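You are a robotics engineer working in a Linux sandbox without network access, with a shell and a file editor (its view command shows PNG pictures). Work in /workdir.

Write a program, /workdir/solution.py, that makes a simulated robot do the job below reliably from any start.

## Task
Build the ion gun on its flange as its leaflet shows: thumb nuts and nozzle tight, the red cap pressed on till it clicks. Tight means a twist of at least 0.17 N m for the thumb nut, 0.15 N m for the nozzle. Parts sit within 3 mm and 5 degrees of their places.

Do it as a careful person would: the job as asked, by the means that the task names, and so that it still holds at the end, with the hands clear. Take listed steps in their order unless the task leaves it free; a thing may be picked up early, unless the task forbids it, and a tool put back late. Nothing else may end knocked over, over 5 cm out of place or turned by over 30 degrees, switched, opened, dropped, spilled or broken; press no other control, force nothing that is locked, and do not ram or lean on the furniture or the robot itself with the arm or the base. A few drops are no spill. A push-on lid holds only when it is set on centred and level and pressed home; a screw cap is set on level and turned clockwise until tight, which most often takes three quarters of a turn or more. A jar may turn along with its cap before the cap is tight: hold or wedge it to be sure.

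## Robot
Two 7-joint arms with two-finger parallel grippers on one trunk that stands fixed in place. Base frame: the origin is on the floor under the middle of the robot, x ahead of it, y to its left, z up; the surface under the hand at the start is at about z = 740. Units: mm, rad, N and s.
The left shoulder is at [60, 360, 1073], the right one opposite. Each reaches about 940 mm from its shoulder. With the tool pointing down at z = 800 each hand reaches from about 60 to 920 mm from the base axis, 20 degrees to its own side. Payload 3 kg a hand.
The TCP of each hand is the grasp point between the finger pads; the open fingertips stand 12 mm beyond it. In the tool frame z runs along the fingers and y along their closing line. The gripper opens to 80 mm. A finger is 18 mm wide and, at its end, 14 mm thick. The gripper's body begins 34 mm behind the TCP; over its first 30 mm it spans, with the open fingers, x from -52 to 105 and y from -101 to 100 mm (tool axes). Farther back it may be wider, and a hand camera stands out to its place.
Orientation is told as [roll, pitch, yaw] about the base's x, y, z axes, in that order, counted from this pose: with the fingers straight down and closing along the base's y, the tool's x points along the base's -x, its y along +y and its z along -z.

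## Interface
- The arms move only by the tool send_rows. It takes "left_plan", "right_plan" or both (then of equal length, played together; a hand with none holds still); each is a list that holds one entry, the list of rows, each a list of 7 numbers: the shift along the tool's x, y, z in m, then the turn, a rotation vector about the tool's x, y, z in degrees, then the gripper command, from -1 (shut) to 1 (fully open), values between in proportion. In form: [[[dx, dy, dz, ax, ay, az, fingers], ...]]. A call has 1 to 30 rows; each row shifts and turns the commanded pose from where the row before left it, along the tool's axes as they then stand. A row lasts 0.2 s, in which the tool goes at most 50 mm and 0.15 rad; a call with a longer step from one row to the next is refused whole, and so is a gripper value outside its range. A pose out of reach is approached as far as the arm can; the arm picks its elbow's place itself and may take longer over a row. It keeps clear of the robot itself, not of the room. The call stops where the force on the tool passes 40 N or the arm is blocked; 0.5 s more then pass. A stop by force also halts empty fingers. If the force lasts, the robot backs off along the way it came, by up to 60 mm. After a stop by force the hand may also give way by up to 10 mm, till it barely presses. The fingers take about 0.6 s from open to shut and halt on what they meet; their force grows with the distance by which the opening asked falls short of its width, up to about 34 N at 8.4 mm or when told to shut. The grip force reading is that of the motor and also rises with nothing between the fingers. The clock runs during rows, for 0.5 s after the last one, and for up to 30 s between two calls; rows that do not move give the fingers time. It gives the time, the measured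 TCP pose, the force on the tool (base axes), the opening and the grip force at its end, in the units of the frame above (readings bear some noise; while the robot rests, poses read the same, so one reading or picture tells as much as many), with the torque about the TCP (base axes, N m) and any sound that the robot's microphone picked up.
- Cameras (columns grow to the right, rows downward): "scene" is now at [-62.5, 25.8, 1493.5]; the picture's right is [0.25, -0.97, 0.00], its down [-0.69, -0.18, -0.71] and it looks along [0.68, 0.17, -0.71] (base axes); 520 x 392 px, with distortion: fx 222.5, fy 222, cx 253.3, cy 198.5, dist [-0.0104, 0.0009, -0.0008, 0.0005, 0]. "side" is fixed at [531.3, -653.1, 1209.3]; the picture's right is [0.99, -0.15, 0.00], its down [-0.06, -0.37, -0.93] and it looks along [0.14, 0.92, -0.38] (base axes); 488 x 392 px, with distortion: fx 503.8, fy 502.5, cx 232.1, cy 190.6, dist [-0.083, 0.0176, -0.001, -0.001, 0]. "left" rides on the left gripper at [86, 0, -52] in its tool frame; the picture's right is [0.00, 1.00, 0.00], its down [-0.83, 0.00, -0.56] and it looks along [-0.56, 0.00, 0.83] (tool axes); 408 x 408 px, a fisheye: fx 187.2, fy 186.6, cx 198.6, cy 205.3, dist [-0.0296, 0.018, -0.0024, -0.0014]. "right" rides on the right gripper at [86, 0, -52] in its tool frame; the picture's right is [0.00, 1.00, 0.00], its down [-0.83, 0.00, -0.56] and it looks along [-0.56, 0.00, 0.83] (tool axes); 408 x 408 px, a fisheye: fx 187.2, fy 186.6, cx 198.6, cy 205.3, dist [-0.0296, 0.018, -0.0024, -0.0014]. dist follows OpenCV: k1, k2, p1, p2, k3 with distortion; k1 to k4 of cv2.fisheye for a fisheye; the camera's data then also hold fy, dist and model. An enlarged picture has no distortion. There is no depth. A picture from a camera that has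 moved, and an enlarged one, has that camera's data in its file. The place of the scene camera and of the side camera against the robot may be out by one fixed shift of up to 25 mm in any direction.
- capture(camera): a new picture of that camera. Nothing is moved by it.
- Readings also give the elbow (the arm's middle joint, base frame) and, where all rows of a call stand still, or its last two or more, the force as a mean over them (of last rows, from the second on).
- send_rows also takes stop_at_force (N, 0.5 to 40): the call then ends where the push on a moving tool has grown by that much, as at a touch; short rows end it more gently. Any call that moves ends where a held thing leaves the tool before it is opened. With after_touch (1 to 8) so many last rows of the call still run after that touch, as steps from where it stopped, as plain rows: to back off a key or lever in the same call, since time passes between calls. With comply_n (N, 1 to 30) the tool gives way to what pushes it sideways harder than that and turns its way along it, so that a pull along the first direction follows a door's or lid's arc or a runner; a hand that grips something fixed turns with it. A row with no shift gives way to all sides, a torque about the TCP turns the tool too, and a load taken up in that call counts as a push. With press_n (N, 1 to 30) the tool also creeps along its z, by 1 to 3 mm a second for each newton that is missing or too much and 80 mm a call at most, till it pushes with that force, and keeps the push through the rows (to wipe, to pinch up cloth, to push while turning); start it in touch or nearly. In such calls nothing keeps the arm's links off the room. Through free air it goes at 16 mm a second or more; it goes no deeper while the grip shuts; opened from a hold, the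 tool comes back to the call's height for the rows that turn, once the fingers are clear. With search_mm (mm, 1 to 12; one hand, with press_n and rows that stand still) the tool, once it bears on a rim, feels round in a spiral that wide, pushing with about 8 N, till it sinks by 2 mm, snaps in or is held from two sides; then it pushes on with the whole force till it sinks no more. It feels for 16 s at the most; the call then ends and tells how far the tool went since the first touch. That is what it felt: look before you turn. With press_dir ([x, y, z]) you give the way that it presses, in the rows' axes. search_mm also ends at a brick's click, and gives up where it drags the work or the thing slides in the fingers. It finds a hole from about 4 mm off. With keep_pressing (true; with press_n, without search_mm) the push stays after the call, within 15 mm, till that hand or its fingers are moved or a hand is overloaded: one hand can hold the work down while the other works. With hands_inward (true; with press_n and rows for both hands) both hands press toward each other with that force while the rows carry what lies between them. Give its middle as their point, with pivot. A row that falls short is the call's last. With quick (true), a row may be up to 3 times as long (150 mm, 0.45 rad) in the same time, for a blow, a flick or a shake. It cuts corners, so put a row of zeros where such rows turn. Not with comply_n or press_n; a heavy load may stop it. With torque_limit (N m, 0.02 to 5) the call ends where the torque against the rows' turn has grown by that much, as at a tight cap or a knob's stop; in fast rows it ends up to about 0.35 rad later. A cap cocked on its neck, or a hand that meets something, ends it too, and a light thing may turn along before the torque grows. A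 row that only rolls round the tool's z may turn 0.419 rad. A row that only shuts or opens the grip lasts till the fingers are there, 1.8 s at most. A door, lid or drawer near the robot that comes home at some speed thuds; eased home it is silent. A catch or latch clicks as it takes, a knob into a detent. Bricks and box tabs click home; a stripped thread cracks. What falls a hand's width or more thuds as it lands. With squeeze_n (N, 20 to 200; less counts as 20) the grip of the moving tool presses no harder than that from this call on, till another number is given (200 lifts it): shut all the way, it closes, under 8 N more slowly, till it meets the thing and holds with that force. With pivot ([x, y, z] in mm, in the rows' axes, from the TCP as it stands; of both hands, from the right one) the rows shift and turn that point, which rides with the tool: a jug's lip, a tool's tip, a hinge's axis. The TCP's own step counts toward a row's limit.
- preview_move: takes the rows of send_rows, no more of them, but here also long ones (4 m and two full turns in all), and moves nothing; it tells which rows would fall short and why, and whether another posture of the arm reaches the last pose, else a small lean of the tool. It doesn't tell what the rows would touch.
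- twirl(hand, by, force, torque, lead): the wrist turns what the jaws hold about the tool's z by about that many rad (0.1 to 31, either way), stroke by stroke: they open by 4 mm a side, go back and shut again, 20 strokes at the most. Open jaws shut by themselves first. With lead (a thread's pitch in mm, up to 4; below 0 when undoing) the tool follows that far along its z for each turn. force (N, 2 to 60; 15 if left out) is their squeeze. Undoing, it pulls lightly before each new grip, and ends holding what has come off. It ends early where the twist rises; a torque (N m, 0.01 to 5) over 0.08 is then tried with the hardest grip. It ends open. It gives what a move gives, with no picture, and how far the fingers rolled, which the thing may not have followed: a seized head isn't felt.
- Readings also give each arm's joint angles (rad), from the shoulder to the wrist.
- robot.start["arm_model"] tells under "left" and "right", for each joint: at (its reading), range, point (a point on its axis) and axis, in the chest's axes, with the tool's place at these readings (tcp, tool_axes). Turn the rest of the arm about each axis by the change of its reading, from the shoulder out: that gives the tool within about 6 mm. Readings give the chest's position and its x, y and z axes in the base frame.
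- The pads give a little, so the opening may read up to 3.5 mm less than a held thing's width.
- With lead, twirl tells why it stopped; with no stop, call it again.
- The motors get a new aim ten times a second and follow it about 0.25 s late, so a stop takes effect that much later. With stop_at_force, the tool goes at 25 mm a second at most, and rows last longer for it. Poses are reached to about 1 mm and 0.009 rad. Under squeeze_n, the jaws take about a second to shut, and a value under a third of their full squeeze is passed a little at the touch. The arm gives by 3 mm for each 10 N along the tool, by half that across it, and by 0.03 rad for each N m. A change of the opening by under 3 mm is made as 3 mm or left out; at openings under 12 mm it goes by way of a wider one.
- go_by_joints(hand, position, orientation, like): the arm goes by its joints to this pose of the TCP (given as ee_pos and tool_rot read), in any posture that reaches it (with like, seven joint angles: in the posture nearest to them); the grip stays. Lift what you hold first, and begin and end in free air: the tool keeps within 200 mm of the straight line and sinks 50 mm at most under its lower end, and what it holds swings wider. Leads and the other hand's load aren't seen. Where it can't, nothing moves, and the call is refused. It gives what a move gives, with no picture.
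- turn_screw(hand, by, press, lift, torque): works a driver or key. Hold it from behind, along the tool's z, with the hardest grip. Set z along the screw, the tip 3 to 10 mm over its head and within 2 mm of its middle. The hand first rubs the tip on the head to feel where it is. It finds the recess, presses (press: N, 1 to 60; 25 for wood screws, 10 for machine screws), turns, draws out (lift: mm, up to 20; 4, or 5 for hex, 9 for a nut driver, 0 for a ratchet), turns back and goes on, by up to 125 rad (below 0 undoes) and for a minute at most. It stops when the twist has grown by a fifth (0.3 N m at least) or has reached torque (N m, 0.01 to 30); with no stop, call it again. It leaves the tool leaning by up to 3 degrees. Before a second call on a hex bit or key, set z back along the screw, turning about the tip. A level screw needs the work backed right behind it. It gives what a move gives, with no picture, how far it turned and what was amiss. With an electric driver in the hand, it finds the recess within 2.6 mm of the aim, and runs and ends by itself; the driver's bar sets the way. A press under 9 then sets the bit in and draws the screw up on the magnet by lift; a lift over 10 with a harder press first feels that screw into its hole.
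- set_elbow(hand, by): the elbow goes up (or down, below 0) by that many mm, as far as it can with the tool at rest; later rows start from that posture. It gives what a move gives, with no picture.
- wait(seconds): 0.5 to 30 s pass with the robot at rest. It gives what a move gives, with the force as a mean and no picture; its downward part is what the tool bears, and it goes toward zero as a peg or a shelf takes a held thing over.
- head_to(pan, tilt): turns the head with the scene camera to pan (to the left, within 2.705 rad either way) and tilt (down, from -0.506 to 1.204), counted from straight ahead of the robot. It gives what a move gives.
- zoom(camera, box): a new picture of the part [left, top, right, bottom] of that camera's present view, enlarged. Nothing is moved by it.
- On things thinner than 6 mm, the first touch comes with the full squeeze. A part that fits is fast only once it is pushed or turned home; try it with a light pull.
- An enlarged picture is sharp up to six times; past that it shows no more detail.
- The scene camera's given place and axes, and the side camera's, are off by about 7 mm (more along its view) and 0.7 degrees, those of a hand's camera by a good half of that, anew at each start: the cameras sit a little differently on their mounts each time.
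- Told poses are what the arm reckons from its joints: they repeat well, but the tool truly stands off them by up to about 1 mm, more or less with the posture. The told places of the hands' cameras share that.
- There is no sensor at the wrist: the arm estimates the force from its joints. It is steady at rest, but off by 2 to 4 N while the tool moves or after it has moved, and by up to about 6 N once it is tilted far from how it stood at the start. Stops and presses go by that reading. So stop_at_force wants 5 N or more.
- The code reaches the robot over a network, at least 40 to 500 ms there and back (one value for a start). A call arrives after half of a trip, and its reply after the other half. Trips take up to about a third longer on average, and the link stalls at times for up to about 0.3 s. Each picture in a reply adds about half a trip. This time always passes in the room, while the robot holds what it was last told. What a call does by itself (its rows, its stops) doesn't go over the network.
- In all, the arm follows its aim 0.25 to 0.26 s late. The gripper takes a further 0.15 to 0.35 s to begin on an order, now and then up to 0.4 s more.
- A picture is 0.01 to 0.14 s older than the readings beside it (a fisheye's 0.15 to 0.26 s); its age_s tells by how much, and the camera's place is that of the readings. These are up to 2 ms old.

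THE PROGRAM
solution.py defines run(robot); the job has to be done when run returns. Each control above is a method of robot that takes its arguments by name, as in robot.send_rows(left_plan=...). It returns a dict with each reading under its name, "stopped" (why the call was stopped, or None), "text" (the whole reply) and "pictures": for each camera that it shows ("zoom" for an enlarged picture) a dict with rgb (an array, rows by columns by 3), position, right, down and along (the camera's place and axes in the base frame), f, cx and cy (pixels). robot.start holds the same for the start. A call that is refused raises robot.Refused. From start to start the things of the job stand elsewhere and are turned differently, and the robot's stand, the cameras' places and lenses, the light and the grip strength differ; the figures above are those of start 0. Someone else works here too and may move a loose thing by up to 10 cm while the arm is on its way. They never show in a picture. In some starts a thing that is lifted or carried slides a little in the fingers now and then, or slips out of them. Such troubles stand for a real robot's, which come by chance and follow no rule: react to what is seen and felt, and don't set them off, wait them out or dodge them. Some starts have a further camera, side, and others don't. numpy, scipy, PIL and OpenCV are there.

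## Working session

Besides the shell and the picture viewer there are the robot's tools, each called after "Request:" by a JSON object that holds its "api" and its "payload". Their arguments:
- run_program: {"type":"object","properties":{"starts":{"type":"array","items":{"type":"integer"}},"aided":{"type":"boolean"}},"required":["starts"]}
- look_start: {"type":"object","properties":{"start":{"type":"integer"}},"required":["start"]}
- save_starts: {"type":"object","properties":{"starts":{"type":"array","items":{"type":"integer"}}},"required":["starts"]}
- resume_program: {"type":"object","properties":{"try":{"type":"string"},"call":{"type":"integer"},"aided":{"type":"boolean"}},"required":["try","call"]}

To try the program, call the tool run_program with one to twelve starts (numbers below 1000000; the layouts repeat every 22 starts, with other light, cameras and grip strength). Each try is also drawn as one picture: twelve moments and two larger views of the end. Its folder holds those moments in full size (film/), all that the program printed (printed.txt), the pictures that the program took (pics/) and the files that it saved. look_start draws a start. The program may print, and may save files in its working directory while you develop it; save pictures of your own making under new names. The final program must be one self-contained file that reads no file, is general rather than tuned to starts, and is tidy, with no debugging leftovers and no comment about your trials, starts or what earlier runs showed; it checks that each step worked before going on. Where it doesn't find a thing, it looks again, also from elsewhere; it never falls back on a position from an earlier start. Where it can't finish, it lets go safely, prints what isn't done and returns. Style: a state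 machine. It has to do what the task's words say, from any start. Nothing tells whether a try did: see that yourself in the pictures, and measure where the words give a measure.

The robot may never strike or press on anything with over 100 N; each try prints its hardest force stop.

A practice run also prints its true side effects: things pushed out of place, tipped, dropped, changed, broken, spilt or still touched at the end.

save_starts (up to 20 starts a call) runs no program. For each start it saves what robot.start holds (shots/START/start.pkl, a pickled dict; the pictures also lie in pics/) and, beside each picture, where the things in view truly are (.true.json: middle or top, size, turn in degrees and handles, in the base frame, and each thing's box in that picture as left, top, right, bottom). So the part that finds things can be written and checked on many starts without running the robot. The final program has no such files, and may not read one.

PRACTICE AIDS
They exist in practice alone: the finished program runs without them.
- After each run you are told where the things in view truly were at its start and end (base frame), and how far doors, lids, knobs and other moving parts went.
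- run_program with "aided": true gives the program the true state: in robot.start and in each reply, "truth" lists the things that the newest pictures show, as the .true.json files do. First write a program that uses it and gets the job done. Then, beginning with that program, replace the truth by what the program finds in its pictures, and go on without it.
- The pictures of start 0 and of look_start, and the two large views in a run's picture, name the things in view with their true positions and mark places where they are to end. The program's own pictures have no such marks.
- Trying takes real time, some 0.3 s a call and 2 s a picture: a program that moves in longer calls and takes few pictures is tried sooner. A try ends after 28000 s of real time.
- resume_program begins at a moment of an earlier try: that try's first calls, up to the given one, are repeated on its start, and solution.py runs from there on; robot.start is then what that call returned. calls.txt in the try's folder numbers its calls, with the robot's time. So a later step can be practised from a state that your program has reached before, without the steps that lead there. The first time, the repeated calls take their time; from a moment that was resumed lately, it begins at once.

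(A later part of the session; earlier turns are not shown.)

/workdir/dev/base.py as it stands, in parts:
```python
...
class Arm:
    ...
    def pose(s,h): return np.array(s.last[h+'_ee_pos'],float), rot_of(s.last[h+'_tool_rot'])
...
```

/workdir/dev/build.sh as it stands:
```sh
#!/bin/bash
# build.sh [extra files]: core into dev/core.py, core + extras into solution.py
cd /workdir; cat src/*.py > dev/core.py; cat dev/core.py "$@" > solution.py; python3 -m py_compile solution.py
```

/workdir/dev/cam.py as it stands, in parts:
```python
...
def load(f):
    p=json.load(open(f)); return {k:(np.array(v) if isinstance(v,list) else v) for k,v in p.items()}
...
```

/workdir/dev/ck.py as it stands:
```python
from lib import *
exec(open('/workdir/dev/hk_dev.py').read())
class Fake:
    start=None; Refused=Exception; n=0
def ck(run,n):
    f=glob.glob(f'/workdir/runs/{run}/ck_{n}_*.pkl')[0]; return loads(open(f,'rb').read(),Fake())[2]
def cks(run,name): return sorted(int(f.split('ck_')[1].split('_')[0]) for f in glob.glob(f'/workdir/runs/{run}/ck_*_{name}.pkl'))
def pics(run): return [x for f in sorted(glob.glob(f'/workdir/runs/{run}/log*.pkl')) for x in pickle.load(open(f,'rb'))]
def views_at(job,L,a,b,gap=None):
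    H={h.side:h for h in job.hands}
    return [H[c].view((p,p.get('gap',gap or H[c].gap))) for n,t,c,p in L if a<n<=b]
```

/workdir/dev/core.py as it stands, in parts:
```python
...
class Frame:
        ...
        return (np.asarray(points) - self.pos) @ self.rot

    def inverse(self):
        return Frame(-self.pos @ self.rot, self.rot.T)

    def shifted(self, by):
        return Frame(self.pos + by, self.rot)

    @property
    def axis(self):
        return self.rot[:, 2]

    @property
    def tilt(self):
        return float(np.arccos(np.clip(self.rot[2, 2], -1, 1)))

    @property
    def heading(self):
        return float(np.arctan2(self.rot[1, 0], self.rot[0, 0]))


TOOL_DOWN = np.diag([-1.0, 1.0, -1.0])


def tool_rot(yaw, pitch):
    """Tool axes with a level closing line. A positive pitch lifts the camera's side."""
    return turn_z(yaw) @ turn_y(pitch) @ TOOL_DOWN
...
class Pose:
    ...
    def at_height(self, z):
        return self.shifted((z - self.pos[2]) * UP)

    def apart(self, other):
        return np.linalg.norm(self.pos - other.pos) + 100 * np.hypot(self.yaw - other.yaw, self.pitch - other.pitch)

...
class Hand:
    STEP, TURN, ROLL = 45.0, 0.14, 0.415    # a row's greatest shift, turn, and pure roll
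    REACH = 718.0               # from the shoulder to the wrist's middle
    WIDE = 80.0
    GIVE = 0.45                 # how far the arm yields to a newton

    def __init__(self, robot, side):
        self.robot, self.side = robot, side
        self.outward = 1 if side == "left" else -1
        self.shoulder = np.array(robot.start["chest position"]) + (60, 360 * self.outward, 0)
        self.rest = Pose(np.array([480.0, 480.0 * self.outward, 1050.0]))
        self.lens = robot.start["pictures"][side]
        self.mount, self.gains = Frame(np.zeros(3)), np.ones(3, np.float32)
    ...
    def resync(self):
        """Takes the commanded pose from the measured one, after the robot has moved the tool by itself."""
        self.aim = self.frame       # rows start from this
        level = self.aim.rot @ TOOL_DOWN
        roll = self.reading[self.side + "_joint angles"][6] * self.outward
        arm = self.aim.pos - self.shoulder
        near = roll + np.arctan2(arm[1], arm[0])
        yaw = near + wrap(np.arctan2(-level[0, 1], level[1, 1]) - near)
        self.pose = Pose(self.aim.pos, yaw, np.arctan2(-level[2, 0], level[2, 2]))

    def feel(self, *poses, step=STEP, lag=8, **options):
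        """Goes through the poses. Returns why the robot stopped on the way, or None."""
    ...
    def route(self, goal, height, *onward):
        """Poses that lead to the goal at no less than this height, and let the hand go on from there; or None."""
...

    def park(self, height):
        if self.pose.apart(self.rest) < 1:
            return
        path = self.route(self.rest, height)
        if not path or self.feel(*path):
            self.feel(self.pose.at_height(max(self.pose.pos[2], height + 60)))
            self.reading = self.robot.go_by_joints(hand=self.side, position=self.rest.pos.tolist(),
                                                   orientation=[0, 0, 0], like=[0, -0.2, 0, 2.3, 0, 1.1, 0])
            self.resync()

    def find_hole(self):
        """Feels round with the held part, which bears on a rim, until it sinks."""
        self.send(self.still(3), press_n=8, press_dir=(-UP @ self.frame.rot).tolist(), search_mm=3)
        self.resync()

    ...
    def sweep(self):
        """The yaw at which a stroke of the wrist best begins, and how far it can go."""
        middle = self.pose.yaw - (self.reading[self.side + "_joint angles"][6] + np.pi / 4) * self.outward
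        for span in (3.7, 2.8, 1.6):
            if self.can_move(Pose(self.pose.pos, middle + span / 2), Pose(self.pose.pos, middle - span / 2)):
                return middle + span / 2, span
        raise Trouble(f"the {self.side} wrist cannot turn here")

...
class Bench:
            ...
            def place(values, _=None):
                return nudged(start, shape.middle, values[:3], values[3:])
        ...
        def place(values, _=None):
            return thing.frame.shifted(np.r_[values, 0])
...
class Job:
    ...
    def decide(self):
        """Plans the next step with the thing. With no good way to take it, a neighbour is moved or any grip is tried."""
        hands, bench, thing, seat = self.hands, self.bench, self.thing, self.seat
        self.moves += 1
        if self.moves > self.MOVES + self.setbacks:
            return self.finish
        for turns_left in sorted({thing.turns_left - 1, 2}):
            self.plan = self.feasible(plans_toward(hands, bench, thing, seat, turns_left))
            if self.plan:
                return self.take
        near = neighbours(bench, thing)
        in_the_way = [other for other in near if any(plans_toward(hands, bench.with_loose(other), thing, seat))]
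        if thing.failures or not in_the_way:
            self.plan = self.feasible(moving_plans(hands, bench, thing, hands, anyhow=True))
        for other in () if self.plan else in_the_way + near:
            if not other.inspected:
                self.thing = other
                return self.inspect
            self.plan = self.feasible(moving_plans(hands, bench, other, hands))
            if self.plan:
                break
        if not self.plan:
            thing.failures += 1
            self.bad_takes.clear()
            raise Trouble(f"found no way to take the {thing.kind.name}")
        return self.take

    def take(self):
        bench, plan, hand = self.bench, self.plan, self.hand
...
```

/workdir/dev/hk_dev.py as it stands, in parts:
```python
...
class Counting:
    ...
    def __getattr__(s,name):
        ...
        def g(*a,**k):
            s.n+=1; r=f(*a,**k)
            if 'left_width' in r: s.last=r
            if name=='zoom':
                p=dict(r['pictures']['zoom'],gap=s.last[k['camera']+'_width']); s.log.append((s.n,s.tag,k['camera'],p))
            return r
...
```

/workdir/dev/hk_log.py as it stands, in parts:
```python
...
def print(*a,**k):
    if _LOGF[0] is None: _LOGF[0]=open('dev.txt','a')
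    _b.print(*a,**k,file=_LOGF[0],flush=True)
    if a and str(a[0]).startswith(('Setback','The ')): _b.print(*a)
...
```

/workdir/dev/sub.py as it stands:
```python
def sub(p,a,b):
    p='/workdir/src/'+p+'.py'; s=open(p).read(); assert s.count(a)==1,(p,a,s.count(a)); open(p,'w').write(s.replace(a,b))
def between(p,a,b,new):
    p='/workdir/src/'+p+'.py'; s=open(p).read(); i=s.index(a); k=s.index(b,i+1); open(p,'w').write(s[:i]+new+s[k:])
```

View /workdir/runs/022_start13/film.png

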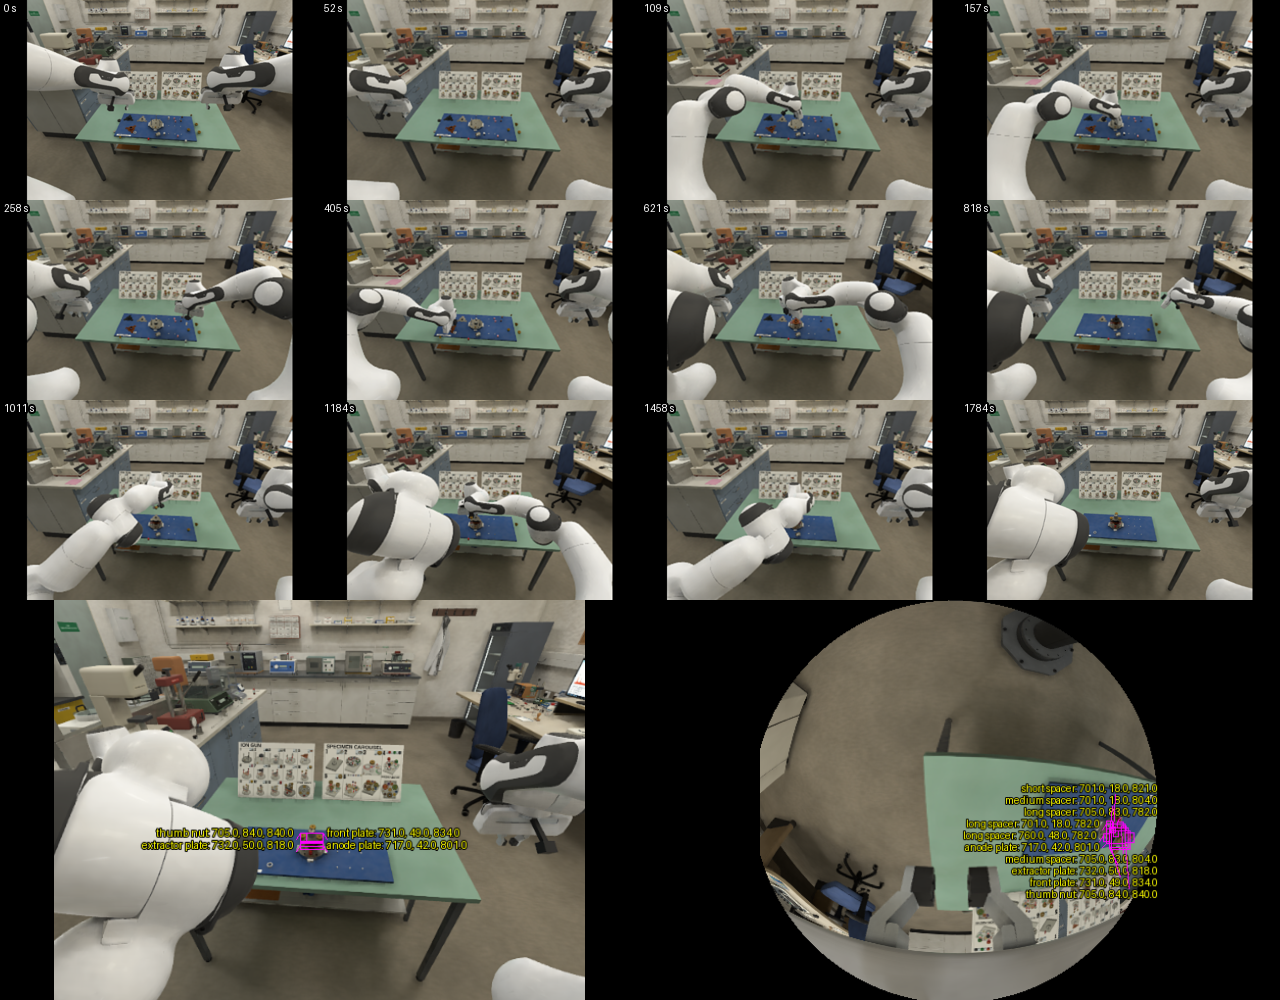

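```bash
cd /workdir/dev; grep -h -A2 -E "rise (-?[2-9]|-1\.[5-9]|1\.[5-9]|None)" ../runs/022_start*/dev.txt | cut -c1-50 | paste - - - - | head -12; python3 - <<'E'
from ck import *
for s in (13,11,7):
    run=f'022_start{s}'
    for n in cks(run,'insert')[::3]:
        j=ck(run,n); r=j.hand.reading; print(s,n,j.hand.side[0],round(r['clock']),np.array(r['left_joint angles']),np.array(r['left_elbow']).round(),np.array(r['right_joint angles']),np.array(r['right_elbow']).round())
print([x['range'] for x in pickle.load(open('/workdir/shots/0/start.pkl','rb'))['arm_model']['left']['joints']])
E
```

```text
    rise -1.5656195839621745	    rise -1.1173943558145396	Fitted: thumb nut	--
    rise -1.6061658125934422	    rise -0.9014818737943209	Fitted: medium spacer	--
    rise 1.5493775956882203	    rise -0.8509392594200378	Fitted: short spacer	--
    rise -1.5062428077051493	    rise -1.0445243443250831	Fitted: medium spacer	--
    rise -1.5632491388121181	    rise -1.0833437241355952	Fitted: thumb nut	--
    rise -2.5234980712071504	    rise -1.9144847968954721	Fitted: aperture insert	[936 t1475 l] inspect cpu 194 wall 4953 
--	    rise 4.963289539360627	    rise -1.0558980692686664	Fitted: red cap
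--	    rise 3.4959439601864233	    rise 0.30075880475374106	Fitted: cathode
--	    rise 4.485106922294904	    rise 0.21612175234440656	Fitted: cathode
--	    rise 3.9472110296445617	    rise -1.0442903556694327	Fitted: red cap
13 126 l 112 [ 0.07  0.92  0.44  1.49 -0.4   0.71 -0.45] [ 354.  305. 1205.] [-0.7  -0.34  0.41  2.46  0.15  1.   -0.4 ] [  56. -314. 1396.]
13 240 r 285 [-0.8  -0.36  0.5   2.46  0.2   1.01 -0.44] [  58.  302. 1394.] [ 0.31  1.09  0.54  0.99 -0.52  1.18  0.83] [ 345. -224. 1158.]
13 386 l 510 [-2.3  -1.09  2.43  1.11  0.69  1.16  0.37] [ 307.  166. 1163.] [-2.26  0.66  2.09  2.42 -0.61  1.16  0.2 ] [  13. -529. 1348.]
13 486 l 663 [-0.23  1.14  1.03  1.34 -0.99  1.2  -1.25] [ 373.  361. 1166.] [-2.21  0.71  2.06  2.42 -0.67  1.19  0.25] [  12. -545. 1338.]
13 629 r 878 [-1.13 -0.45  0.8   2.45  0.37  1.04 -0.57] [  76.  256. 1382.] [-0.12  1.22  1.09  1.25 -1.07  1.27 -0.84] [ 376. -325. 1146.]
13 792 r 1172 [-1.6  -0.87  1.14  2.4   0.81  1.31 -0.9 ] [ 141.  142. 1303.] [ 0.12  1.31  1.09  0.94 -1.08  1.36 -1.4 ] [ 365. -251. 1117.]
13 1040 r 1640 [-1.52 -0.75  1.1   2.41  0.7   1.22 -0.83] [ 123.  168. 1330.] [ 0.15  1.14  0.77  0.99 -0.73  1.25  0.6 ] [ 360. -257. 1150.]
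11 126 l 177 [-0.08  0.86  0.48  1.64 -0.43  0.65 -0.53] [ 349.  344. 1224.] [-0.91 -0.38  0.6   2.46  0.25  1.01 -0.48] [  64. -289. 1392.]
11 213 l 330 [-0.19  0.73  0.6   1.68 -0.52  0.89 -0.73] [ 325.  363. 1263.] [-0.91 -0.38  0.6   2.46  0.25  1.01 -0.47] [  64. -290. 1392.]
11 331 l 542 [-0.3   1.16  1.03  1.3  -1.    1.22 -1.89] [ 374.  385. 1160.] [-1.13 -0.45  0.8   2.45  0.37  1.04 -0.57] [  77. -258. 1383.]
11 447 l 773 [-2.   -1.12  2.05  1.5   1.04  1.18 -0.2 ] [ 252.  117. 1177.] [-2.21  0.72  2.05  2.42 -0.68  1.2   0.26] [  12. -548. 1336.]
11 615 r 1077 [-1.6  -0.86  1.15  2.4   0.79  1.3  -0.91] [ 141.  146. 1306.] [ 0.13  1.21  0.91  1.02 -0.89  1.26  0.71] [ 362. -254. 1136.]
11 805 l 1460 [-1.87 -1.29  1.79  1.62  1.3   1.35 -0.87] [ 229.   89. 1141.] [-2.19  0.75  2.04  2.42 -0.7   1.22  0.28] [  12. -556. 1330.]
11 1017 l 1934 [-2.04 -1.02  2.13  1.52  0.92  1.13 -2.53] [ 254.  131. 1202.] [-2.14  0.8   2.01  2.4  -0.75  1.25  0.3 ] [  14. -571. 1318.]
7 151 l 194 [-0.04  0.78  0.43  1.76 -0.37  0.56 -0.45] [ 337.  336. 1244.] [-1.03 -0.41  0.71  2.45  0.31  1.03 -0.52] [  70. -273. 1388.]
7 282 r 390 [-0.5  -0.32  0.21  2.46  0.07  0.99 -0.34] [  49.  334. 1398.] [ 0.26  1.31  1.03  0.84 -1.01  1.36 -1.94] [ 347. -209. 1112.]
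7 421 l 595 [-0.14  0.89  0.65  1.46 -0.59  1.    0.96] [ 351.  349. 1221.] [-1.   -0.4   0.68  2.45  0.29  1.03 -0.51] [  69. -278. 1389.]
7 537 l 772 [-0.43  1.03  1.04  1.62 -0.98  1.09 -1.18] [ 355.  417. 1201.] [-2.24  0.68  2.08  2.42 -0.64  1.18  0.22] [  13. -536. 1344.]
7 686 r 1008 [-1.46 -0.68  1.07  2.42  0.64  1.18 -0.79] [ 113.  186. 1344.] [ 0.06  1.17  0.95  1.18 -0.92  1.22  0.7 ] [ 365. -275. 1153.]
7 809 r 1234 [-1.52 -0.77  1.1   2.42  0.72  1.22 -0.84] [ 123.  164. 1326.] [ 0.26  1.36  1.12  0.82 -1.11  1.41 -1.39] [ 348. -208. 1103.]
7 1015 l 1627 [-1.96 -0.98  2.11  1.62  0.92  1.09 -2.2 ] [ 233.  121. 1213.] [-2.11  0.84  2.    2.4  -0.79  1.28  0.34] [  15. -580. 1310.]Traceback (most recent call last):
  File "<stdin>", line 6, in <module>
KeyError: 'joints'
```

```bash
cd /workdir/dev; python3 - <<'E'
from sub import *
between('d_hand','    def park(self','    def find_hole','''    @property
    def cramped(self):
        """Whether the elbow has wandered far from its usual place."""
        return abs(self.joints[0]) > 1.1

    def park(self, height):
        if self.pose.apart(self.rest) > 5:
            self.feel(*self.route(self.rest, height) or [self.pose.at_height(max(self.pose.pos[2], height + 60))])
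        if self.pose.apart(self.rest) > 5 or self.cramped:
            try:
                self.reading = self.robot.go_by_joints(hand=self.side, position=self.rest.pos.tolist(),
                                                       orientation=[0, 0, 0], like=self.POSTURE)
            except self.robot.Refused:
                if np.linalg.norm(self.pose.pos - self.rest.pos) > 100:
                    raise
            self.resync()

''')
sub('d_hand','''    WIDE = 80.0
''','''    POSTURE = [0.0, -0.3, 0.0, 2.45, 0.0, 1.0, -0.3]    # of the joints at rest
    WIDE = 80.0
''')
sub('d_hand','''    @property
    def twist(self):
        return self.reading[self.side + "_ft_torque"][2]
''','''    @property
    def joints(self):
        return self.reading[self.side + "_joint angles"]
''')
sub('d_hand','roll = self.reading[self.side + "_joint angles"][6]','roll = self.joints[6]')
sub('d_hand','(self.reading[self.side + "_joint angles"][6] +','(self.joints[6] +')
sub('g_job','''        self.bad_takes.clear()
        return self.choose
''','''        self.bad_takes.clear()
        if self.hand.cramped:
            self.hand.park(bench.travel_z)
        return self.choose
''')
s=open('hk_log.py').read().replace("h.twist","h.reading[h.side+'_ft_torque'][2]")
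open('hk_log.py','w').write(s)
s=open('hk_dev.py').read().replace("            s.n+=1; r=f(*a,**k)\n","""            s.n+=1
            try: r=f(*a,**k)
            except s.Refused as e: print('    REFUSED',name,str(e)[:150]); raise
            if name=='go_by_joints': print('    JOINTS',k['hand'],s.last[k['hand']+'_joint angles'],r[k['hand']+'_joint angles'],r['stopped'],round(r['clock']-s.last['clock']))
""")
open('hk_dev.py','w').write(s)
E
cd /workdir; dev/build.sh dev/hk_dev.py dev/hk_log.py; python3 -m pyflakes dev/core.py 2>&1 | head
```

```text
python3.13: No module named pyflakes
```

Request:
{"api": "run_program", "payload": {"starts": [4,5,6,8,9,14,15,16,17,18]}}

```text
start 4: the program ran to its end; ended at 728 s after 631 calls; force stops 0; side effects: none; picture: runs/023_start4/film.png
truly, at the start (base frame, mm): ring magnet middle [709.0, 217.0, 757.0], turned 12.0 degrees; cathode middle [562.0, 117.0, 745.0], turned 16.0 degrees; long spacer middle [649.0, -63.0, 764.0], turned -33.0 degrees; long spacer middle [708.0, 172.0, 764.0], turned 102.0 degrees; long spacer middle [793.0, -42.0, 764.0], turned -92.0 degrees; anode plate middle [631.0, 384.0, 758.0], turned 112.0 degrees; medium spacer middle [559.0, -22.0, 748.0], turned -21.0 degrees; medium spacer middle [583.0, 216.0, 760.0], turned 109.0 degrees; medium spacer middle [806.0, -114.0, 760.0], turned -113.0 degrees; extractor plate middle [792.0, 308.0, 758.0], turned -92.0 degrees; short spacer middle [850.0, -243.0, 746.0], turned 173.0 degrees; short spacer middle [855.0, -206.0, 746.0], turned 124.0 degrees; short spacer middle [618.0, -239.0, 758.0], turned -137.0 degrees; front plate middle [784.0, 189.0, 758.0], turned -92.0 degrees; aperture insert middle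 [609.0, -25.0, 759.0], turned 38.0 degrees; thumb nut middle [850.0, -135.0, 750.0], turned -30.0 degrees
truly, at the end (base frame, mm): ring magnet middle [710.0, 66.0, 775.0], turned -4.0 degrees; cathode middle [710.0, 66.0, 785.0], turned -46.0 degrees; long spacer middle [692.0, 99.0, 782.0], turned -42.0 degrees; long spacer middle [749.0, 65.0, 782.0], turned 100.0 degrees; long spacer middle [691.0, 33.0, 782.0], turned -102.0 degrees; anode plate middle [706.0, 74.0, 801.0], turned 29.0 degrees; medium spacer middle [691.0, 33.0, 804.0], turned 8.0 degrees; medium spacer middle [692.0, 99.0, 804.0], turned 136.0 degrees; medium spacer middle [748.0, 65.0, 804.0], turned -123.0 degrees; extractor plate middle [720.0, 65.0, 819.0], turned -91.0 degrees; short spacer middle [850.0, -243.0, 746.0], turned 173.0 degrees; short spacer middle [855.0, -206.0, 746.0], turned 124.0 degrees; short spacer middle [618.0, -239.0, 758.0], turned -137.0 degrees; front plate middle [784.0, 189.0, 758.0], turned -92.0 degrees; aperture insert middle [609.0, -25.0, 759.0], turned 38.0 degrees; thumb nut middle [850.0, -135.0, 750.0], turned -30.0 degrees
Setback: the short spacer is no longer where it was
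Setback: the short spacer is no longer where it was
Setback: the short spacer is no longer where it was
Setback: the short spacer is no longer where it was
Setback: the short spacer is no longer where it was
Setback: the short spacer is no longer where it was
Setback: the short spacer is no longer where it was
Setback: the short spacer is no longer where it was
Setback: the short spacer is no longer where it was
Setback: the short spacer is no longer where it was
Setback: the short spacer is no longer where it was
left 10

start 5: the program ran to its end; ended at 1958 s after 1026 calls; force stops 0; side effects: none; picture: runs/023_start5/film.png
truly, at the start (base frame, mm): ring magnet middle [590.0, 130.0, 757.0], turned 139.0 degrees; cathode middle [555.0, 421.0, 757.0], turned 170.0 degrees; long spacer middle [664.0, 23.0, 764.0], turned -105.0 degrees; long spacer middle [647.0, 249.0, 764.0], turned -87.0 degrees; long spacer middle [804.0, 34.0, 764.0], turned -84.0 degrees; anode plate middle [625.0, 335.0, 759.0], turned 5.0 degrees; medium spacer middle [608.0, 46.0, 760.0], turned -16.0 degrees; medium spacer middle [606.0, 245.0, 760.0], turned -104.0 degrees; medium spacer middle [786.0, -11.0, 760.0], turned -3.0 degrees; extractor plate middle [757.0, 381.0, 758.0], turned -84.0 degrees; short spacer middle [715.0, -69.0, 758.0], turned 172.0 degrees; short spacer middle [603.0, -84.0, 758.0], turned 106.0 degrees; short spacer middle [780.0, -68.0, 758.0], turned 0.0 degrees; front plate middle [765.0, 261.0, 758.0], turned -84.0 degrees; aperture insert middle [589.0, 174.0, 759.0], turned 172.0 degrees; thumb nut middle [605.0, -141.0, 762.0], turned -33.0 degrees
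truly, at the end (base frame, mm): ring magnet middle [708.0, 129.0, 775.0], turned 127.0 degrees; cathode middle [708.0, 130.0, 785.0], turned -125.0 degrees; long spacer middle [746.0, 133.0, 782.0], turned -97.0 degrees; long spacer middle [692.0, 95.0, 782.0], turned -83.0 degrees; long spacer middle [687.0, 160.0, 782.0], turned -129.0 degrees; anode plate middle [703.0, 137.0, 801.0], turned 34.0 degrees; medium spacer middle [686.0, 160.0, 804.0], turned -41.0 degrees; medium spacer middle [692.0, 95.0, 804.0], turned -115.0 degrees; medium spacer middle [746.0, 133.0, 804.0], turned 11.0 degrees; extractor plate middle [717.0, 130.0, 818.0], turned -85.0 degrees; short spacer middle [687.0, 160.0, 821.0], turned 162.0 degrees; short spacer middle [692.0, 95.0, 821.0], turned 111.0 degrees; short spacer middle [745.0, 132.0, 821.0], turned -44.0 degrees; front plate middle [718.0, 130.0, 834.0], turned -86.0 degrees; aperture insert middle [708.0, 129.0, 842.0], turned 176.0 degrees; thumb nut middle [746.0, 132.0, 840.0], turned -81.0 degrees
The ion gun is built.
left 0

start 6: the program ran to its end; ended at 1553 s after 1017 calls; force stops 0; side effects: none; picture: runs/023_start6/film.png
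truly, at the start (base frame, mm): ring magnet middle [610.0, 274.0, 757.0], turned -66.0 degrees; cathode middle [598.0, 225.0, 757.0], turned -167.0 degrees; long spacer middle [601.0, 16.0, 764.0], turned -16.0 degrees; long spacer middle [574.0, -139.0, 764.0], turned -44.0 degrees; long spacer middle [817.0, -166.0, 764.0], turned -116.0 degrees; anode plate middle [688.0, 228.0, 759.0], turned -108.0 degrees; medium spacer middle [568.0, 12.0, 748.0], turned 164.0 degrees; medium spacer middle [545.0, -243.0, 748.0], turned -52.0 degrees; medium spacer middle [783.0, -149.0, 760.0], turned -95.0 degrees; extractor plate middle [805.0, 249.0, 758.0], turned -95.0 degrees; short spacer middle [698.0, -324.0, 746.0], turned -175.0 degrees; short spacer middle [779.0, -317.0, 746.0], turned -97.0 degrees; short spacer middle [554.0, -301.0, 746.0], turned 147.0 degrees; front plate middle [790.0, 130.0, 758.0], turned -95.0 degrees; aperture insert middle [676.0, 350.0, 748.0], turned -178.0 degrees; thumb nut middle [645.0, -175.0, 762.0], turned -124.0 degrees
truly, at the end (base frame, mm): ring magnet middle [711.0, 10.0, 775.0], turned -42.0 degrees; cathode middle [711.0, 10.0, 785.0], turned -144.0 degrees; long spacer middle [696.0, 45.0, 782.0], turned -17.0 degrees; long spacer middle [748.0, 7.0, 782.0], turned -52.0 degrees; long spacer middle [688.0, -20.0, 782.0], turned -115.0 degrees; anode plate middle [721.0, 9.0, 801.0], turned -96.0 degrees; medium spacer middle [695.0, 46.0, 804.0], turned 177.0 degrees; medium spacer middle [688.0, -20.0, 804.0], turned -25.0 degrees; medium spacer middle [748.0, 6.0, 804.0], turned -99.0 degrees; extractor plate middle [720.0, 9.0, 818.0], turned -96.0 degrees; short spacer middle [688.0, -20.0, 821.0], turned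 -141.0 degrees; short spacer middle [749.0, 7.0, 821.0], turned -55.0 degrees; short spacer middle [696.0, 45.0, 821.0], turned 141.0 degrees; front plate middle [720.0, 9.0, 834.0], turned -96.0 degrees; aperture insert middle [711.0, 11.0, 842.0], turned 139.0 degrees; thumb nut middle [695.0, 45.0, 840.0], turned -160.0 degrees
The ion gun is built.
left 0

start 8: the program ran to its end; ended at 2194 s after 1254 calls; force stops 2, the hardest at 48 N; side effects: none; picture: runs/023_start8/film.png
truly, at the start (base frame, mm): ring magnet middle [659.0, 136.0, 757.0], turned -86.0 degrees; cathode middle [714.0, 190.0, 757.0], turned -164.0 degrees; long spacer middle [750.0, -118.0, 764.0], turned -127.0 degrees; long spacer middle [586.0, -35.0, 764.0], turned -179.0 degrees; long spacer middle [788.0, -104.0, 764.0], turned -17.0 degrees; anode plate middle [679.0, 299.0, 759.0], turned -95.0 degrees; medium spacer middle [573.0, 215.0, 746.0], turned 85.0 degrees; medium spacer middle [629.0, -49.0, 760.0], turned -123.0 degrees; medium spacer middle [839.0, -131.0, 748.0], turned 86.0 degrees; extractor plate middle [803.0, 288.0, 758.0], turned -95.0 degrees; short spacer middle [806.0, -259.0, 758.0], turned 39.0 degrees; short spacer middle [822.0, -306.0, 746.0], turned 63.0 degrees; short spacer middle [648.0, -289.0, 746.0], turned -42.0 degrees; front plate middle [789.0, 169.0, 758.0], turned -95.0 degrees; aperture insert middle [562.0, 107.0, 748.0], turned -31.0 degrees; thumb nut middle [532.0, -246.0, 752.0], turned 18.0 degrees
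truly, at the end (base frame, mm): ring magnet middle [709.0, 51.0, 775.0], turned -92.0 degrees; cathode middle [710.0, 51.0, 785.0], turned -169.0 degrees; long spacer middle [747.0, 46.0, 782.0], turned -131.0 degrees; long spacer middle [694.0, 85.0, 782.0], turned 175.0 degrees; long spacer middle [688.0, 20.0, 782.0], turned -22.0 degrees; anode plate middle [720.0, 49.0, 801.0], turned -96.0 degrees; medium spacer middle [687.0, 20.0, 804.0], turned 69.0 degrees; medium spacer middle [748.0, 47.0, 804.0], turned -114.0 degrees; medium spacer middle [693.0, 85.0, 804.0], turned 41.0 degrees; extractor plate middle [719.0, 50.0, 819.0], turned -96.0 degrees; short spacer middle [687.0, 20.0, 821.0], turned 22.0 degrees; short spacer middle [748.0, 46.0, 821.0], turned 74.0 degrees; short spacer middle [694.0, 85.0, 821.0], turned -48.0 degrees; front plate middle [718.0, 49.0, 834.0], turned -96.0 degrees; aperture insert middle [709.0, 50.0, 842.0], turned 54.0 degrees; thumb nut middle [694.0, 85.0, 840.0], turned -144.0 degrees
Setback: the medium spacer is no longer where it was
Setback: the left hand was stopped: stopped in row 4 (left hand): the held thing left the tool; the commanded pose is now the measured one
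The extractor plate has slipped out of the fingers.
Setback: the right hand was stopped: stopped in row 5 (right hand): the held thing left the tool; the commanded pose is now the measured one
The thumb nut has slipped out of the fingers.
The red cap is not home yet.
The red cap is not home yet.
The red cap is not home yet.
Setback: the left hand was stopped: stopped in row 2 (left hand): the force on the tool passed its limit at 40 N (the readings are from after the stop); the commanded pose is now the measured one
The ion gun is built.
left 0

start 9: the program ran to its end; ended at 1863 s after 1023 calls; force stops 0; side effects: none; picture: runs/023_start9/film.png
truly, at the start (base frame, mm): ring magnet middle [750.0, 219.0, 757.0], turned -146.0 degrees; cathode middle [740.0, 170.0, 757.0], turned -128.0 degrees; long spacer middle [611.0, -37.0, 752.0], turned 108.0 degrees; long spacer middle [651.0, -40.0, 764.0], turned 106.0 degrees; long spacer middle [833.0, -92.0, 764.0], turned -129.0 degrees; anode plate middle [630.0, 347.0, 759.0], turned 172.0 degrees; medium spacer middle [606.0, 215.0, 748.0], turned 127.0 degrees; medium spacer middle [623.0, 143.0, 760.0], turned -5.0 degrees; medium spacer middle [889.0, -81.0, 760.0], turned 127.0 degrees; extractor plate middle [828.0, 310.0, 758.0], turned -89.0 degrees; short spacer middle [798.0, -116.0, 758.0], turned 130.0 degrees; short spacer middle [709.0, -154.0, 758.0], turned -131.0 degrees; short spacer middle [840.0, -260.0, 746.0], turned 83.0 degrees; front plate middle [825.0, 190.0, 758.0], turned -89.0 degrees; aperture insert middle [609.0, 268.0, 747.0], turned -117.0 degrees; thumb nut middle [708.0, -216.0, 762.0], turned 161.0 degrees
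truly, at the end (base frame, mm): ring magnet middle [757.0, 64.0, 775.0], turned -161.0 degrees; cathode middle [756.0, 64.0, 785.0], turned -129.0 degrees; long spacer middle [737.0, 31.0, 782.0], turned 106.0 degrees; long spacer middle [795.0, 64.0, 782.0], turned 105.0 degrees; long spacer middle [738.0, 98.0, 782.0], turned -165.0 degrees; anode plate middle [752.0, 57.0, 801.0], turned 149.0 degrees; medium spacer middle [737.0, 31.0, 804.0], turned 161.0 degrees; medium spacer middle [795.0, 64.0, 804.0], turned -64.0 degrees; medium spacer middle [738.0, 98.0, 804.0], turned 81.0 degrees; extractor plate middle [766.0, 65.0, 819.0], turned -91.0 degrees; short spacer middle [738.0, 98.0, 821.0], turned 158.0 degrees; short spacer middle [795.0, 64.0, 821.0], turned 166.0 degrees; short spacer middle [737.0, 31.0, 821.0], turned 86.0 degrees; front plate middle [767.0, 65.0, 834.0], turned -91.0 degrees; aperture insert middle [757.0, 65.0, 842.0], turned -179.0 degrees; thumb nut middle [738.0, 97.0, 840.0], turned 21.0 degrees
The ion gun is built.
left 0

start 14: the program ran to its end; ended at 1349 s after 987 calls; force stops 0; side effects: none; picture: runs/023_start14/film.png
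truly, at the start (base frame, mm): ring magnet middle [561.0, 325.0, 757.0], turned -116.0 degrees; cathode middle [692.0, 191.0, 757.0], turned 179.0 degrees; long spacer middle [610.0, 61.0, 764.0], turned 110.0 degrees; long spacer middle [623.0, -25.0, 764.0], turned 60.0 degrees; long spacer middle [821.0, -83.0, 764.0], turned 11.0 degrees; anode plate middle [640.0, 315.0, 759.0], turned -174.0 degrees; medium spacer middle [576.0, -36.0, 760.0], turned 8.0 degrees; medium spacer middle [547.0, 2.0, 746.0], turned -117.0 degrees; medium spacer middle [788.0, -81.0, 760.0], turned -88.0 degrees; extractor plate middle [762.0, 317.0, 758.0], turned -88.0 degrees; short spacer middle [591.0, -203.0, 758.0], turned -97.0 degrees; short spacer middle [603.0, -290.0, 746.0], turned -39.0 degrees; short spacer middle [853.0, -142.0, 746.0], turned -161.0 degrees; front plate middle [762.0, 197.0, 758.0], turned -88.0 degrees; thumb nut middle [864.0, -242.0, 750.0], turned -45.0 degrees; thumb nut middle [646.0, -228.0, 762.0], turned 4.0 degrees
truly, at the end (base frame, mm): ring magnet middle [696.0, 69.0, 775.0], turned -70.0 degrees; cathode middle [697.0, 69.0, 785.0], turned -106.0 degrees; long spacer middle [677.0, 101.0, 782.0], turned 98.0 degrees; long spacer middle [734.0, 69.0, 782.0], turned 44.0 degrees; long spacer middle [678.0, 36.0, 782.0], turned 12.0 degrees; anode plate middle [692.0, 61.0, 801.0], turned 151.0 degrees; medium spacer middle [735.0, 69.0, 804.0], turned 8.0 degrees; medium spacer middle [678.0, 35.0, 804.0], turned 180.0 degrees; medium spacer middle [678.0, 101.0, 804.0], turned -101.0 degrees; extractor plate middle [706.0, 70.0, 818.0], turned -89.0 degrees; short spacer middle [734.0, 69.0, 821.0], turned -93.0 degrees;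 short spacer middle [678.0, 101.0, 821.0], turned -39.0 degrees; short spacer middle [678.0, 36.0, 821.0], turned -132.0 degrees; front plate middle [706.0, 69.0, 834.0], turned -89.0 degrees; thumb nut middle [678.0, 36.0, 840.0], turned -104.0 degrees; thumb nut middle [735.0, 69.0, 840.0], turned -57.0 degrees
Setback: the short spacer is no longer where it was
Setback: the short spacer is no longer where it was
The ion gun is built.
left 0

start 15: the program ran to its end; ended at 2136 s after 1187 calls; force stops 0; side effects: none; picture: runs/023_start15/film.png
truly, at the start (base frame, mm): ring magnet middle [534.0, 398.0, 753.0], turned -132.0 degrees; cathode middle [628.0, -2.0, 757.0], turned -8.0 degrees; long spacer middle [543.0, 214.0, 752.0], turned 131.0 degrees; long spacer middle [545.0, 98.0, 746.0], turned -84.0 degrees; long spacer middle [866.0, -11.0, 752.0], turned 0.0 degrees; anode plate middle [562.0, 306.0, 759.0], turned -153.0 degrees; medium spacer middle [613.0, 162.0, 760.0], turned -103.0 degrees; medium spacer middle [629.0, 35.0, 760.0], turned -10.0 degrees; medium spacer middle [844.0, -48.0, 760.0], turned -4.0 degrees; extractor plate middle [754.0, 375.0, 758.0], turned -84.0 degrees; short spacer middle [863.0, -236.0, 746.0], turned -20.0 degrees; short spacer middle [766.0, -227.0, 746.0], turned -72.0 degrees; short spacer middle [699.0, -262.0, 746.0], turned -125.0 degrees; front plate middle [761.0, 255.0, 758.0], turned -84.0 degrees; aperture insert middle [646.0, 284.0, 759.0], turned -106.0 degrees; thumb nut middle [630.0, -229.0, 750.0], turned 155.0 degrees
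truly, at the end (base frame, mm): ring magnet middle [704.0, 124.0, 775.0], turned 148.0 degrees; cathode middle [704.0, 124.0, 785.0], turned 41.0 degrees; long spacer middle [742.0, 127.0, 782.0], turned 131.0 degrees; long spacer middle [687.0, 90.0, 782.0], turned 48.0 degrees; long spacer middle [682.0, 156.0, 782.0], turned -14.0 degrees; anode plate middle [700.0, 116.0, 801.0], turned 155.0 degrees; medium spacer middle [742.0, 127.0, 804.0], turned -83.0 degrees; medium spacer middle [682.0, 156.0, 804.0], turned -5.0 degrees; medium spacer middle [687.0, 89.0, 804.0], turned 9.0 degrees; extractor plate middle [713.0, 125.0, 818.0], turned -86.0 degrees; short spacer middle [682.0, 156.0, 821.0], turned -9.0 degrees; short spacer middle [687.0, 90.0, 821.0], turned -68.0 degrees; short spacer middle [742.0, 128.0, 821.0], turned -140.0 degrees; front plate middle [713.0, 125.0, 834.0], turned -85.0 degrees; aperture insert middle [704.0, 124.0, 842.0], turned -87.0 degrees; thumb nut middle [688.0, 90.0, 840.0], turned 73.0 degrees
Setback: the right hand was stopped: stopped in row 4 (right hand): the held thing left the tool; the commanded pose is now the measured one
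The thumb nut has slipped out of the fingers.
Setback: the left hand was stopped: stopped in row 4 (left hand): the held thing left the tool; the commanded pose is now the measured one
The nozzle has slipped out of the fingers.
The ion gun is built.
left 0

start 16: the program ran to its end; ended at 1656 s after 1166 calls; force stops 0; side effects: none; picture: runs/023_start16/film.png
truly, at the start (base frame, mm): ring magnet middle [609.0, 231.0, 745.0], turned 27.0 degrees; cathode middle [740.0, 157.0, 757.0], turned -162.0 degrees; long spacer middle [584.0, 75.0, 746.0], turned 82.0 degrees; long spacer middle [580.0, -74.0, 752.0], turned 82.0 degrees; long spacer middle [813.0, -67.0, 764.0], turned -96.0 degrees; anode plate middle [706.0, 362.0, 760.0], turned 128.0 degrees; medium spacer middle [659.0, 79.0, 760.0], turned -150.0 degrees; medium spacer middle [596.0, -41.0, 760.0], turned -89.0 degrees; medium spacer middle [887.0, -126.0, 748.0], turned 176.0 degrees; extractor plate middle [841.0, 282.0, 758.0], turned -96.0 degrees; short spacer middle [673.0, -195.0, 758.0], turned -32.0 degrees; short spacer middle [759.0, -337.0, 746.0], turned -45.0 degrees; short spacer middle [582.0, -324.0, 746.0], turned 102.0 degrees; front plate middle [823.0, 163.0, 758.0], turned -96.0 degrees; aperture insert middle [839.0, 387.0, 747.0], turned 95.0 degrees; thumb nut middle [675.0, -307.0, 750.0], turned 94.0 degrees
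truly, at the end (base frame, mm): ring magnet middle [740.0, 47.0, 775.0], turned -40.0 degrees; cathode middle [740.0, 47.0, 785.0], turned 175.0 degrees; long spacer middle [717.0, 17.0, 782.0], turned -81.0 degrees; long spacer middle [726.0, 82.0, 782.0], turned 107.0 degrees; long spacer middle [777.0, 41.0, 782.0], turned -86.0 degrees; anode plate middle [734.0, 39.0, 801.0], turned 142.0 degrees; medium spacer middle [725.0, 82.0, 804.0], turned -159.0 degrees; medium spacer middle [778.0, 41.0, 804.0], turned -82.0 degrees; medium spacer middle [717.0, 16.0, 804.0], turned 131.0 degrees; extractor plate middle [749.0, 46.0, 818.0], turned -98.0 degrees; short spacer middle [777.0, 41.0, 821.0], turned -81.0 degrees; short spacer middle [717.0, 17.0, 821.0], turned -37.0 degrees; short spacer middle [726.0, 81.0, 821.0], turned 94.0 degrees; front plate middle [750.0, 45.0, 834.0], turned -98.0 degrees; aperture insert middle [740.0, 47.0, 842.0], turned -140.0 degrees; thumb nut middle [778.0, 41.0, 840.0], turned 26.0 degrees
Setback: the left hand was stopped: stopped in row 12 (left hand): the held thing left the tool; the commanded pose is now the measured one
The nozzle has slipped out of the fingers.
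Setback: the left hand was stopped: stopped in row 4 (left hand): the held thing left the tool; the commanded pose is now the measured one
The nozzle has slipped out of the fingers.
The ion gun is built.
left 0

start 17: the program ran to its end; ended at 1928 s after 1028 calls; force stops 0; side effects: none; picture: runs/023_start17/film.png
truly, at the start (base frame, mm): ring magnet middle [612.0, 269.0, 754.0], turned 85.0 degrees; cathode middle [629.0, 189.0, 757.0], turned -94.0 degrees; long spacer middle [568.0, -157.0, 752.0], turned -45.0 degrees; long spacer middle [643.0, -54.0, 764.0], turned -41.0 degrees; long spacer middle [875.0, -191.0, 752.0], turned -14.0 degrees; anode plate middle [701.0, 262.0, 759.0], turned -96.0 degrees; medium spacer middle [559.0, -206.0, 748.0], turned -101.0 degrees; medium spacer middle [557.0, -21.0, 748.0], turned -51.0 degrees; medium spacer middle [797.0, -147.0, 760.0], turned -96.0 degrees; extractor plate middle [825.0, 250.0, 758.0], turned -96.0 degrees; short spacer middle [692.0, -226.0, 758.0], turned 42.0 degrees; short spacer middle [866.0, -314.0, 746.0], turned 62.0 degrees; short spacer middle [747.0, -382.0, 746.0], turned -138.0 degrees; front plate middle [606.0, 65.0, 758.0], turned -157.0 degrees; aperture insert middle [745.0, 184.0, 759.0], turned 28.0 degrees; thumb nut middle [661.0, -299.0, 750.0], turned -124.0 degrees
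truly, at the end (base frame, mm): ring magnet middle [727.0, 14.0, 775.0], turned -67.0 degrees; cathode middle [727.0, 14.0, 785.0], turned -131.0 degrees; long spacer middle [712.0, 49.0, 782.0], turned -52.0 degrees; long spacer middle [765.0, 9.0, 782.0], turned -50.0 degrees; long spacer middle [703.0, -16.0, 782.0], turned 47.0 degrees; anode plate middle [736.0, 13.0, 801.0], turned -97.0 degrees; medium spacer middle [712.0, 49.0, 804.0], turned -136.0 degrees; medium spacer middle [704.0, -17.0, 804.0], turned -133.0 degrees; medium spacer middle [765.0, 9.0, 804.0], turned -101.0 degrees; extractor plate middle [736.0, 12.0, 818.0], turned -97.0 degrees; short spacer middle [703.0, -16.0, 821.0], turned 34.0 degrees; short spacer middle [765.0, 9.0, 821.0], turned 62.0 degrees; short spacer middle [712.0, 49.0, 821.0], turned -130.0 degrees; front plate middle [721.0, 6.0, 834.0], turned 143.0 degrees; aperture insert middle [727.0, 14.0, 842.0], turned 21.0 degrees; thumb nut middle [712.0, 49.0, 840.0], turned 139.0 degrees
Setback: the short spacer is no longer where it was
The ion gun is built.
left 0

start 18: the program ran to its end; ended at 1770 s after 1117 calls; force stops 0; side effects: none; picture: runs/023_start18/film.png
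truly, at the start (base frame, mm): ring magnet middle [595.0, 50.0, 757.0], turned 164.0 degrees; cathode middle [568.0, -42.0, 749.0], turned 84.0 degrees; long spacer middle [592.0, 162.0, 752.0], turned -35.0 degrees; long spacer middle [679.0, -70.0, 764.0], turned -123.0 degrees; long spacer middle [843.0, -80.0, 764.0], turned 115.0 degrees; anode plate middle [701.0, 370.0, 759.0], turned 24.0 degrees; medium spacer middle [709.0, -61.0, 760.0], turned -103.0 degrees; medium spacer middle [659.0, 15.0, 760.0], turned 103.0 degrees; medium spacer middle [799.0, -78.0, 760.0], turned -96.0 degrees; extractor plate middle [830.0, 319.0, 758.0], turned -96.0 degrees; short spacer middle [840.0, -148.0, 758.0], turned 18.0 degrees; short spacer middle [734.0, -246.0, 746.0], turned -154.0 degrees; short spacer middle [714.0, -97.0, 758.0], turned -59.0 degrees; front plate middle [813.0, 200.0, 758.0], turned -96.0 degrees; aperture insert middle [591.0, 207.0, 747.0], turned -160.0 degrees; thumb nut middle [797.0, -273.0, 750.0], turned -130.0 degrees
truly, at the end (base frame, mm): ring magnet middle [731.0, 83.0, 775.0], turned 157.0 degrees; cathode middle [731.0, 83.0, 785.0], turned 156.0 degrees; long spacer middle [717.0, 118.0, 782.0], turned -41.0 degrees; long spacer middle [768.0, 78.0, 782.0], turned -130.0 degrees; long spacer middle [707.0, 53.0, 782.0], turned 94.0 degrees; anode plate middle [728.0, 91.0, 801.0], turned 22.0 degrees; medium spacer middle [708.0, 53.0, 804.0], turned -141.0 degrees; medium spacer middle [768.0, 78.0, 804.0], turned 96.0 degrees; medium spacer middle [716.0, 117.0, 804.0], turned -99.0 degrees; extractor plate middle [741.0, 82.0, 818.0], turned -97.0 degrees; short spacer middle [716.0, 118.0, 821.0], turned -71.0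 degrees; short spacer middle [708.0, 53.0, 821.0], turned -161.0 degrees; short spacer middle [769.0, 77.0, 821.0], turned -89.0 degrees; front plate middle [741.0, 82.0, 834.0], turned -97.0 degrees; aperture insert middle [731.0, 83.0, 842.0], turned 154.0 degrees; thumb nut middle [708.0, 53.0, 840.0], turned 173.0 degrees
The ion gun is built.
left 0
```

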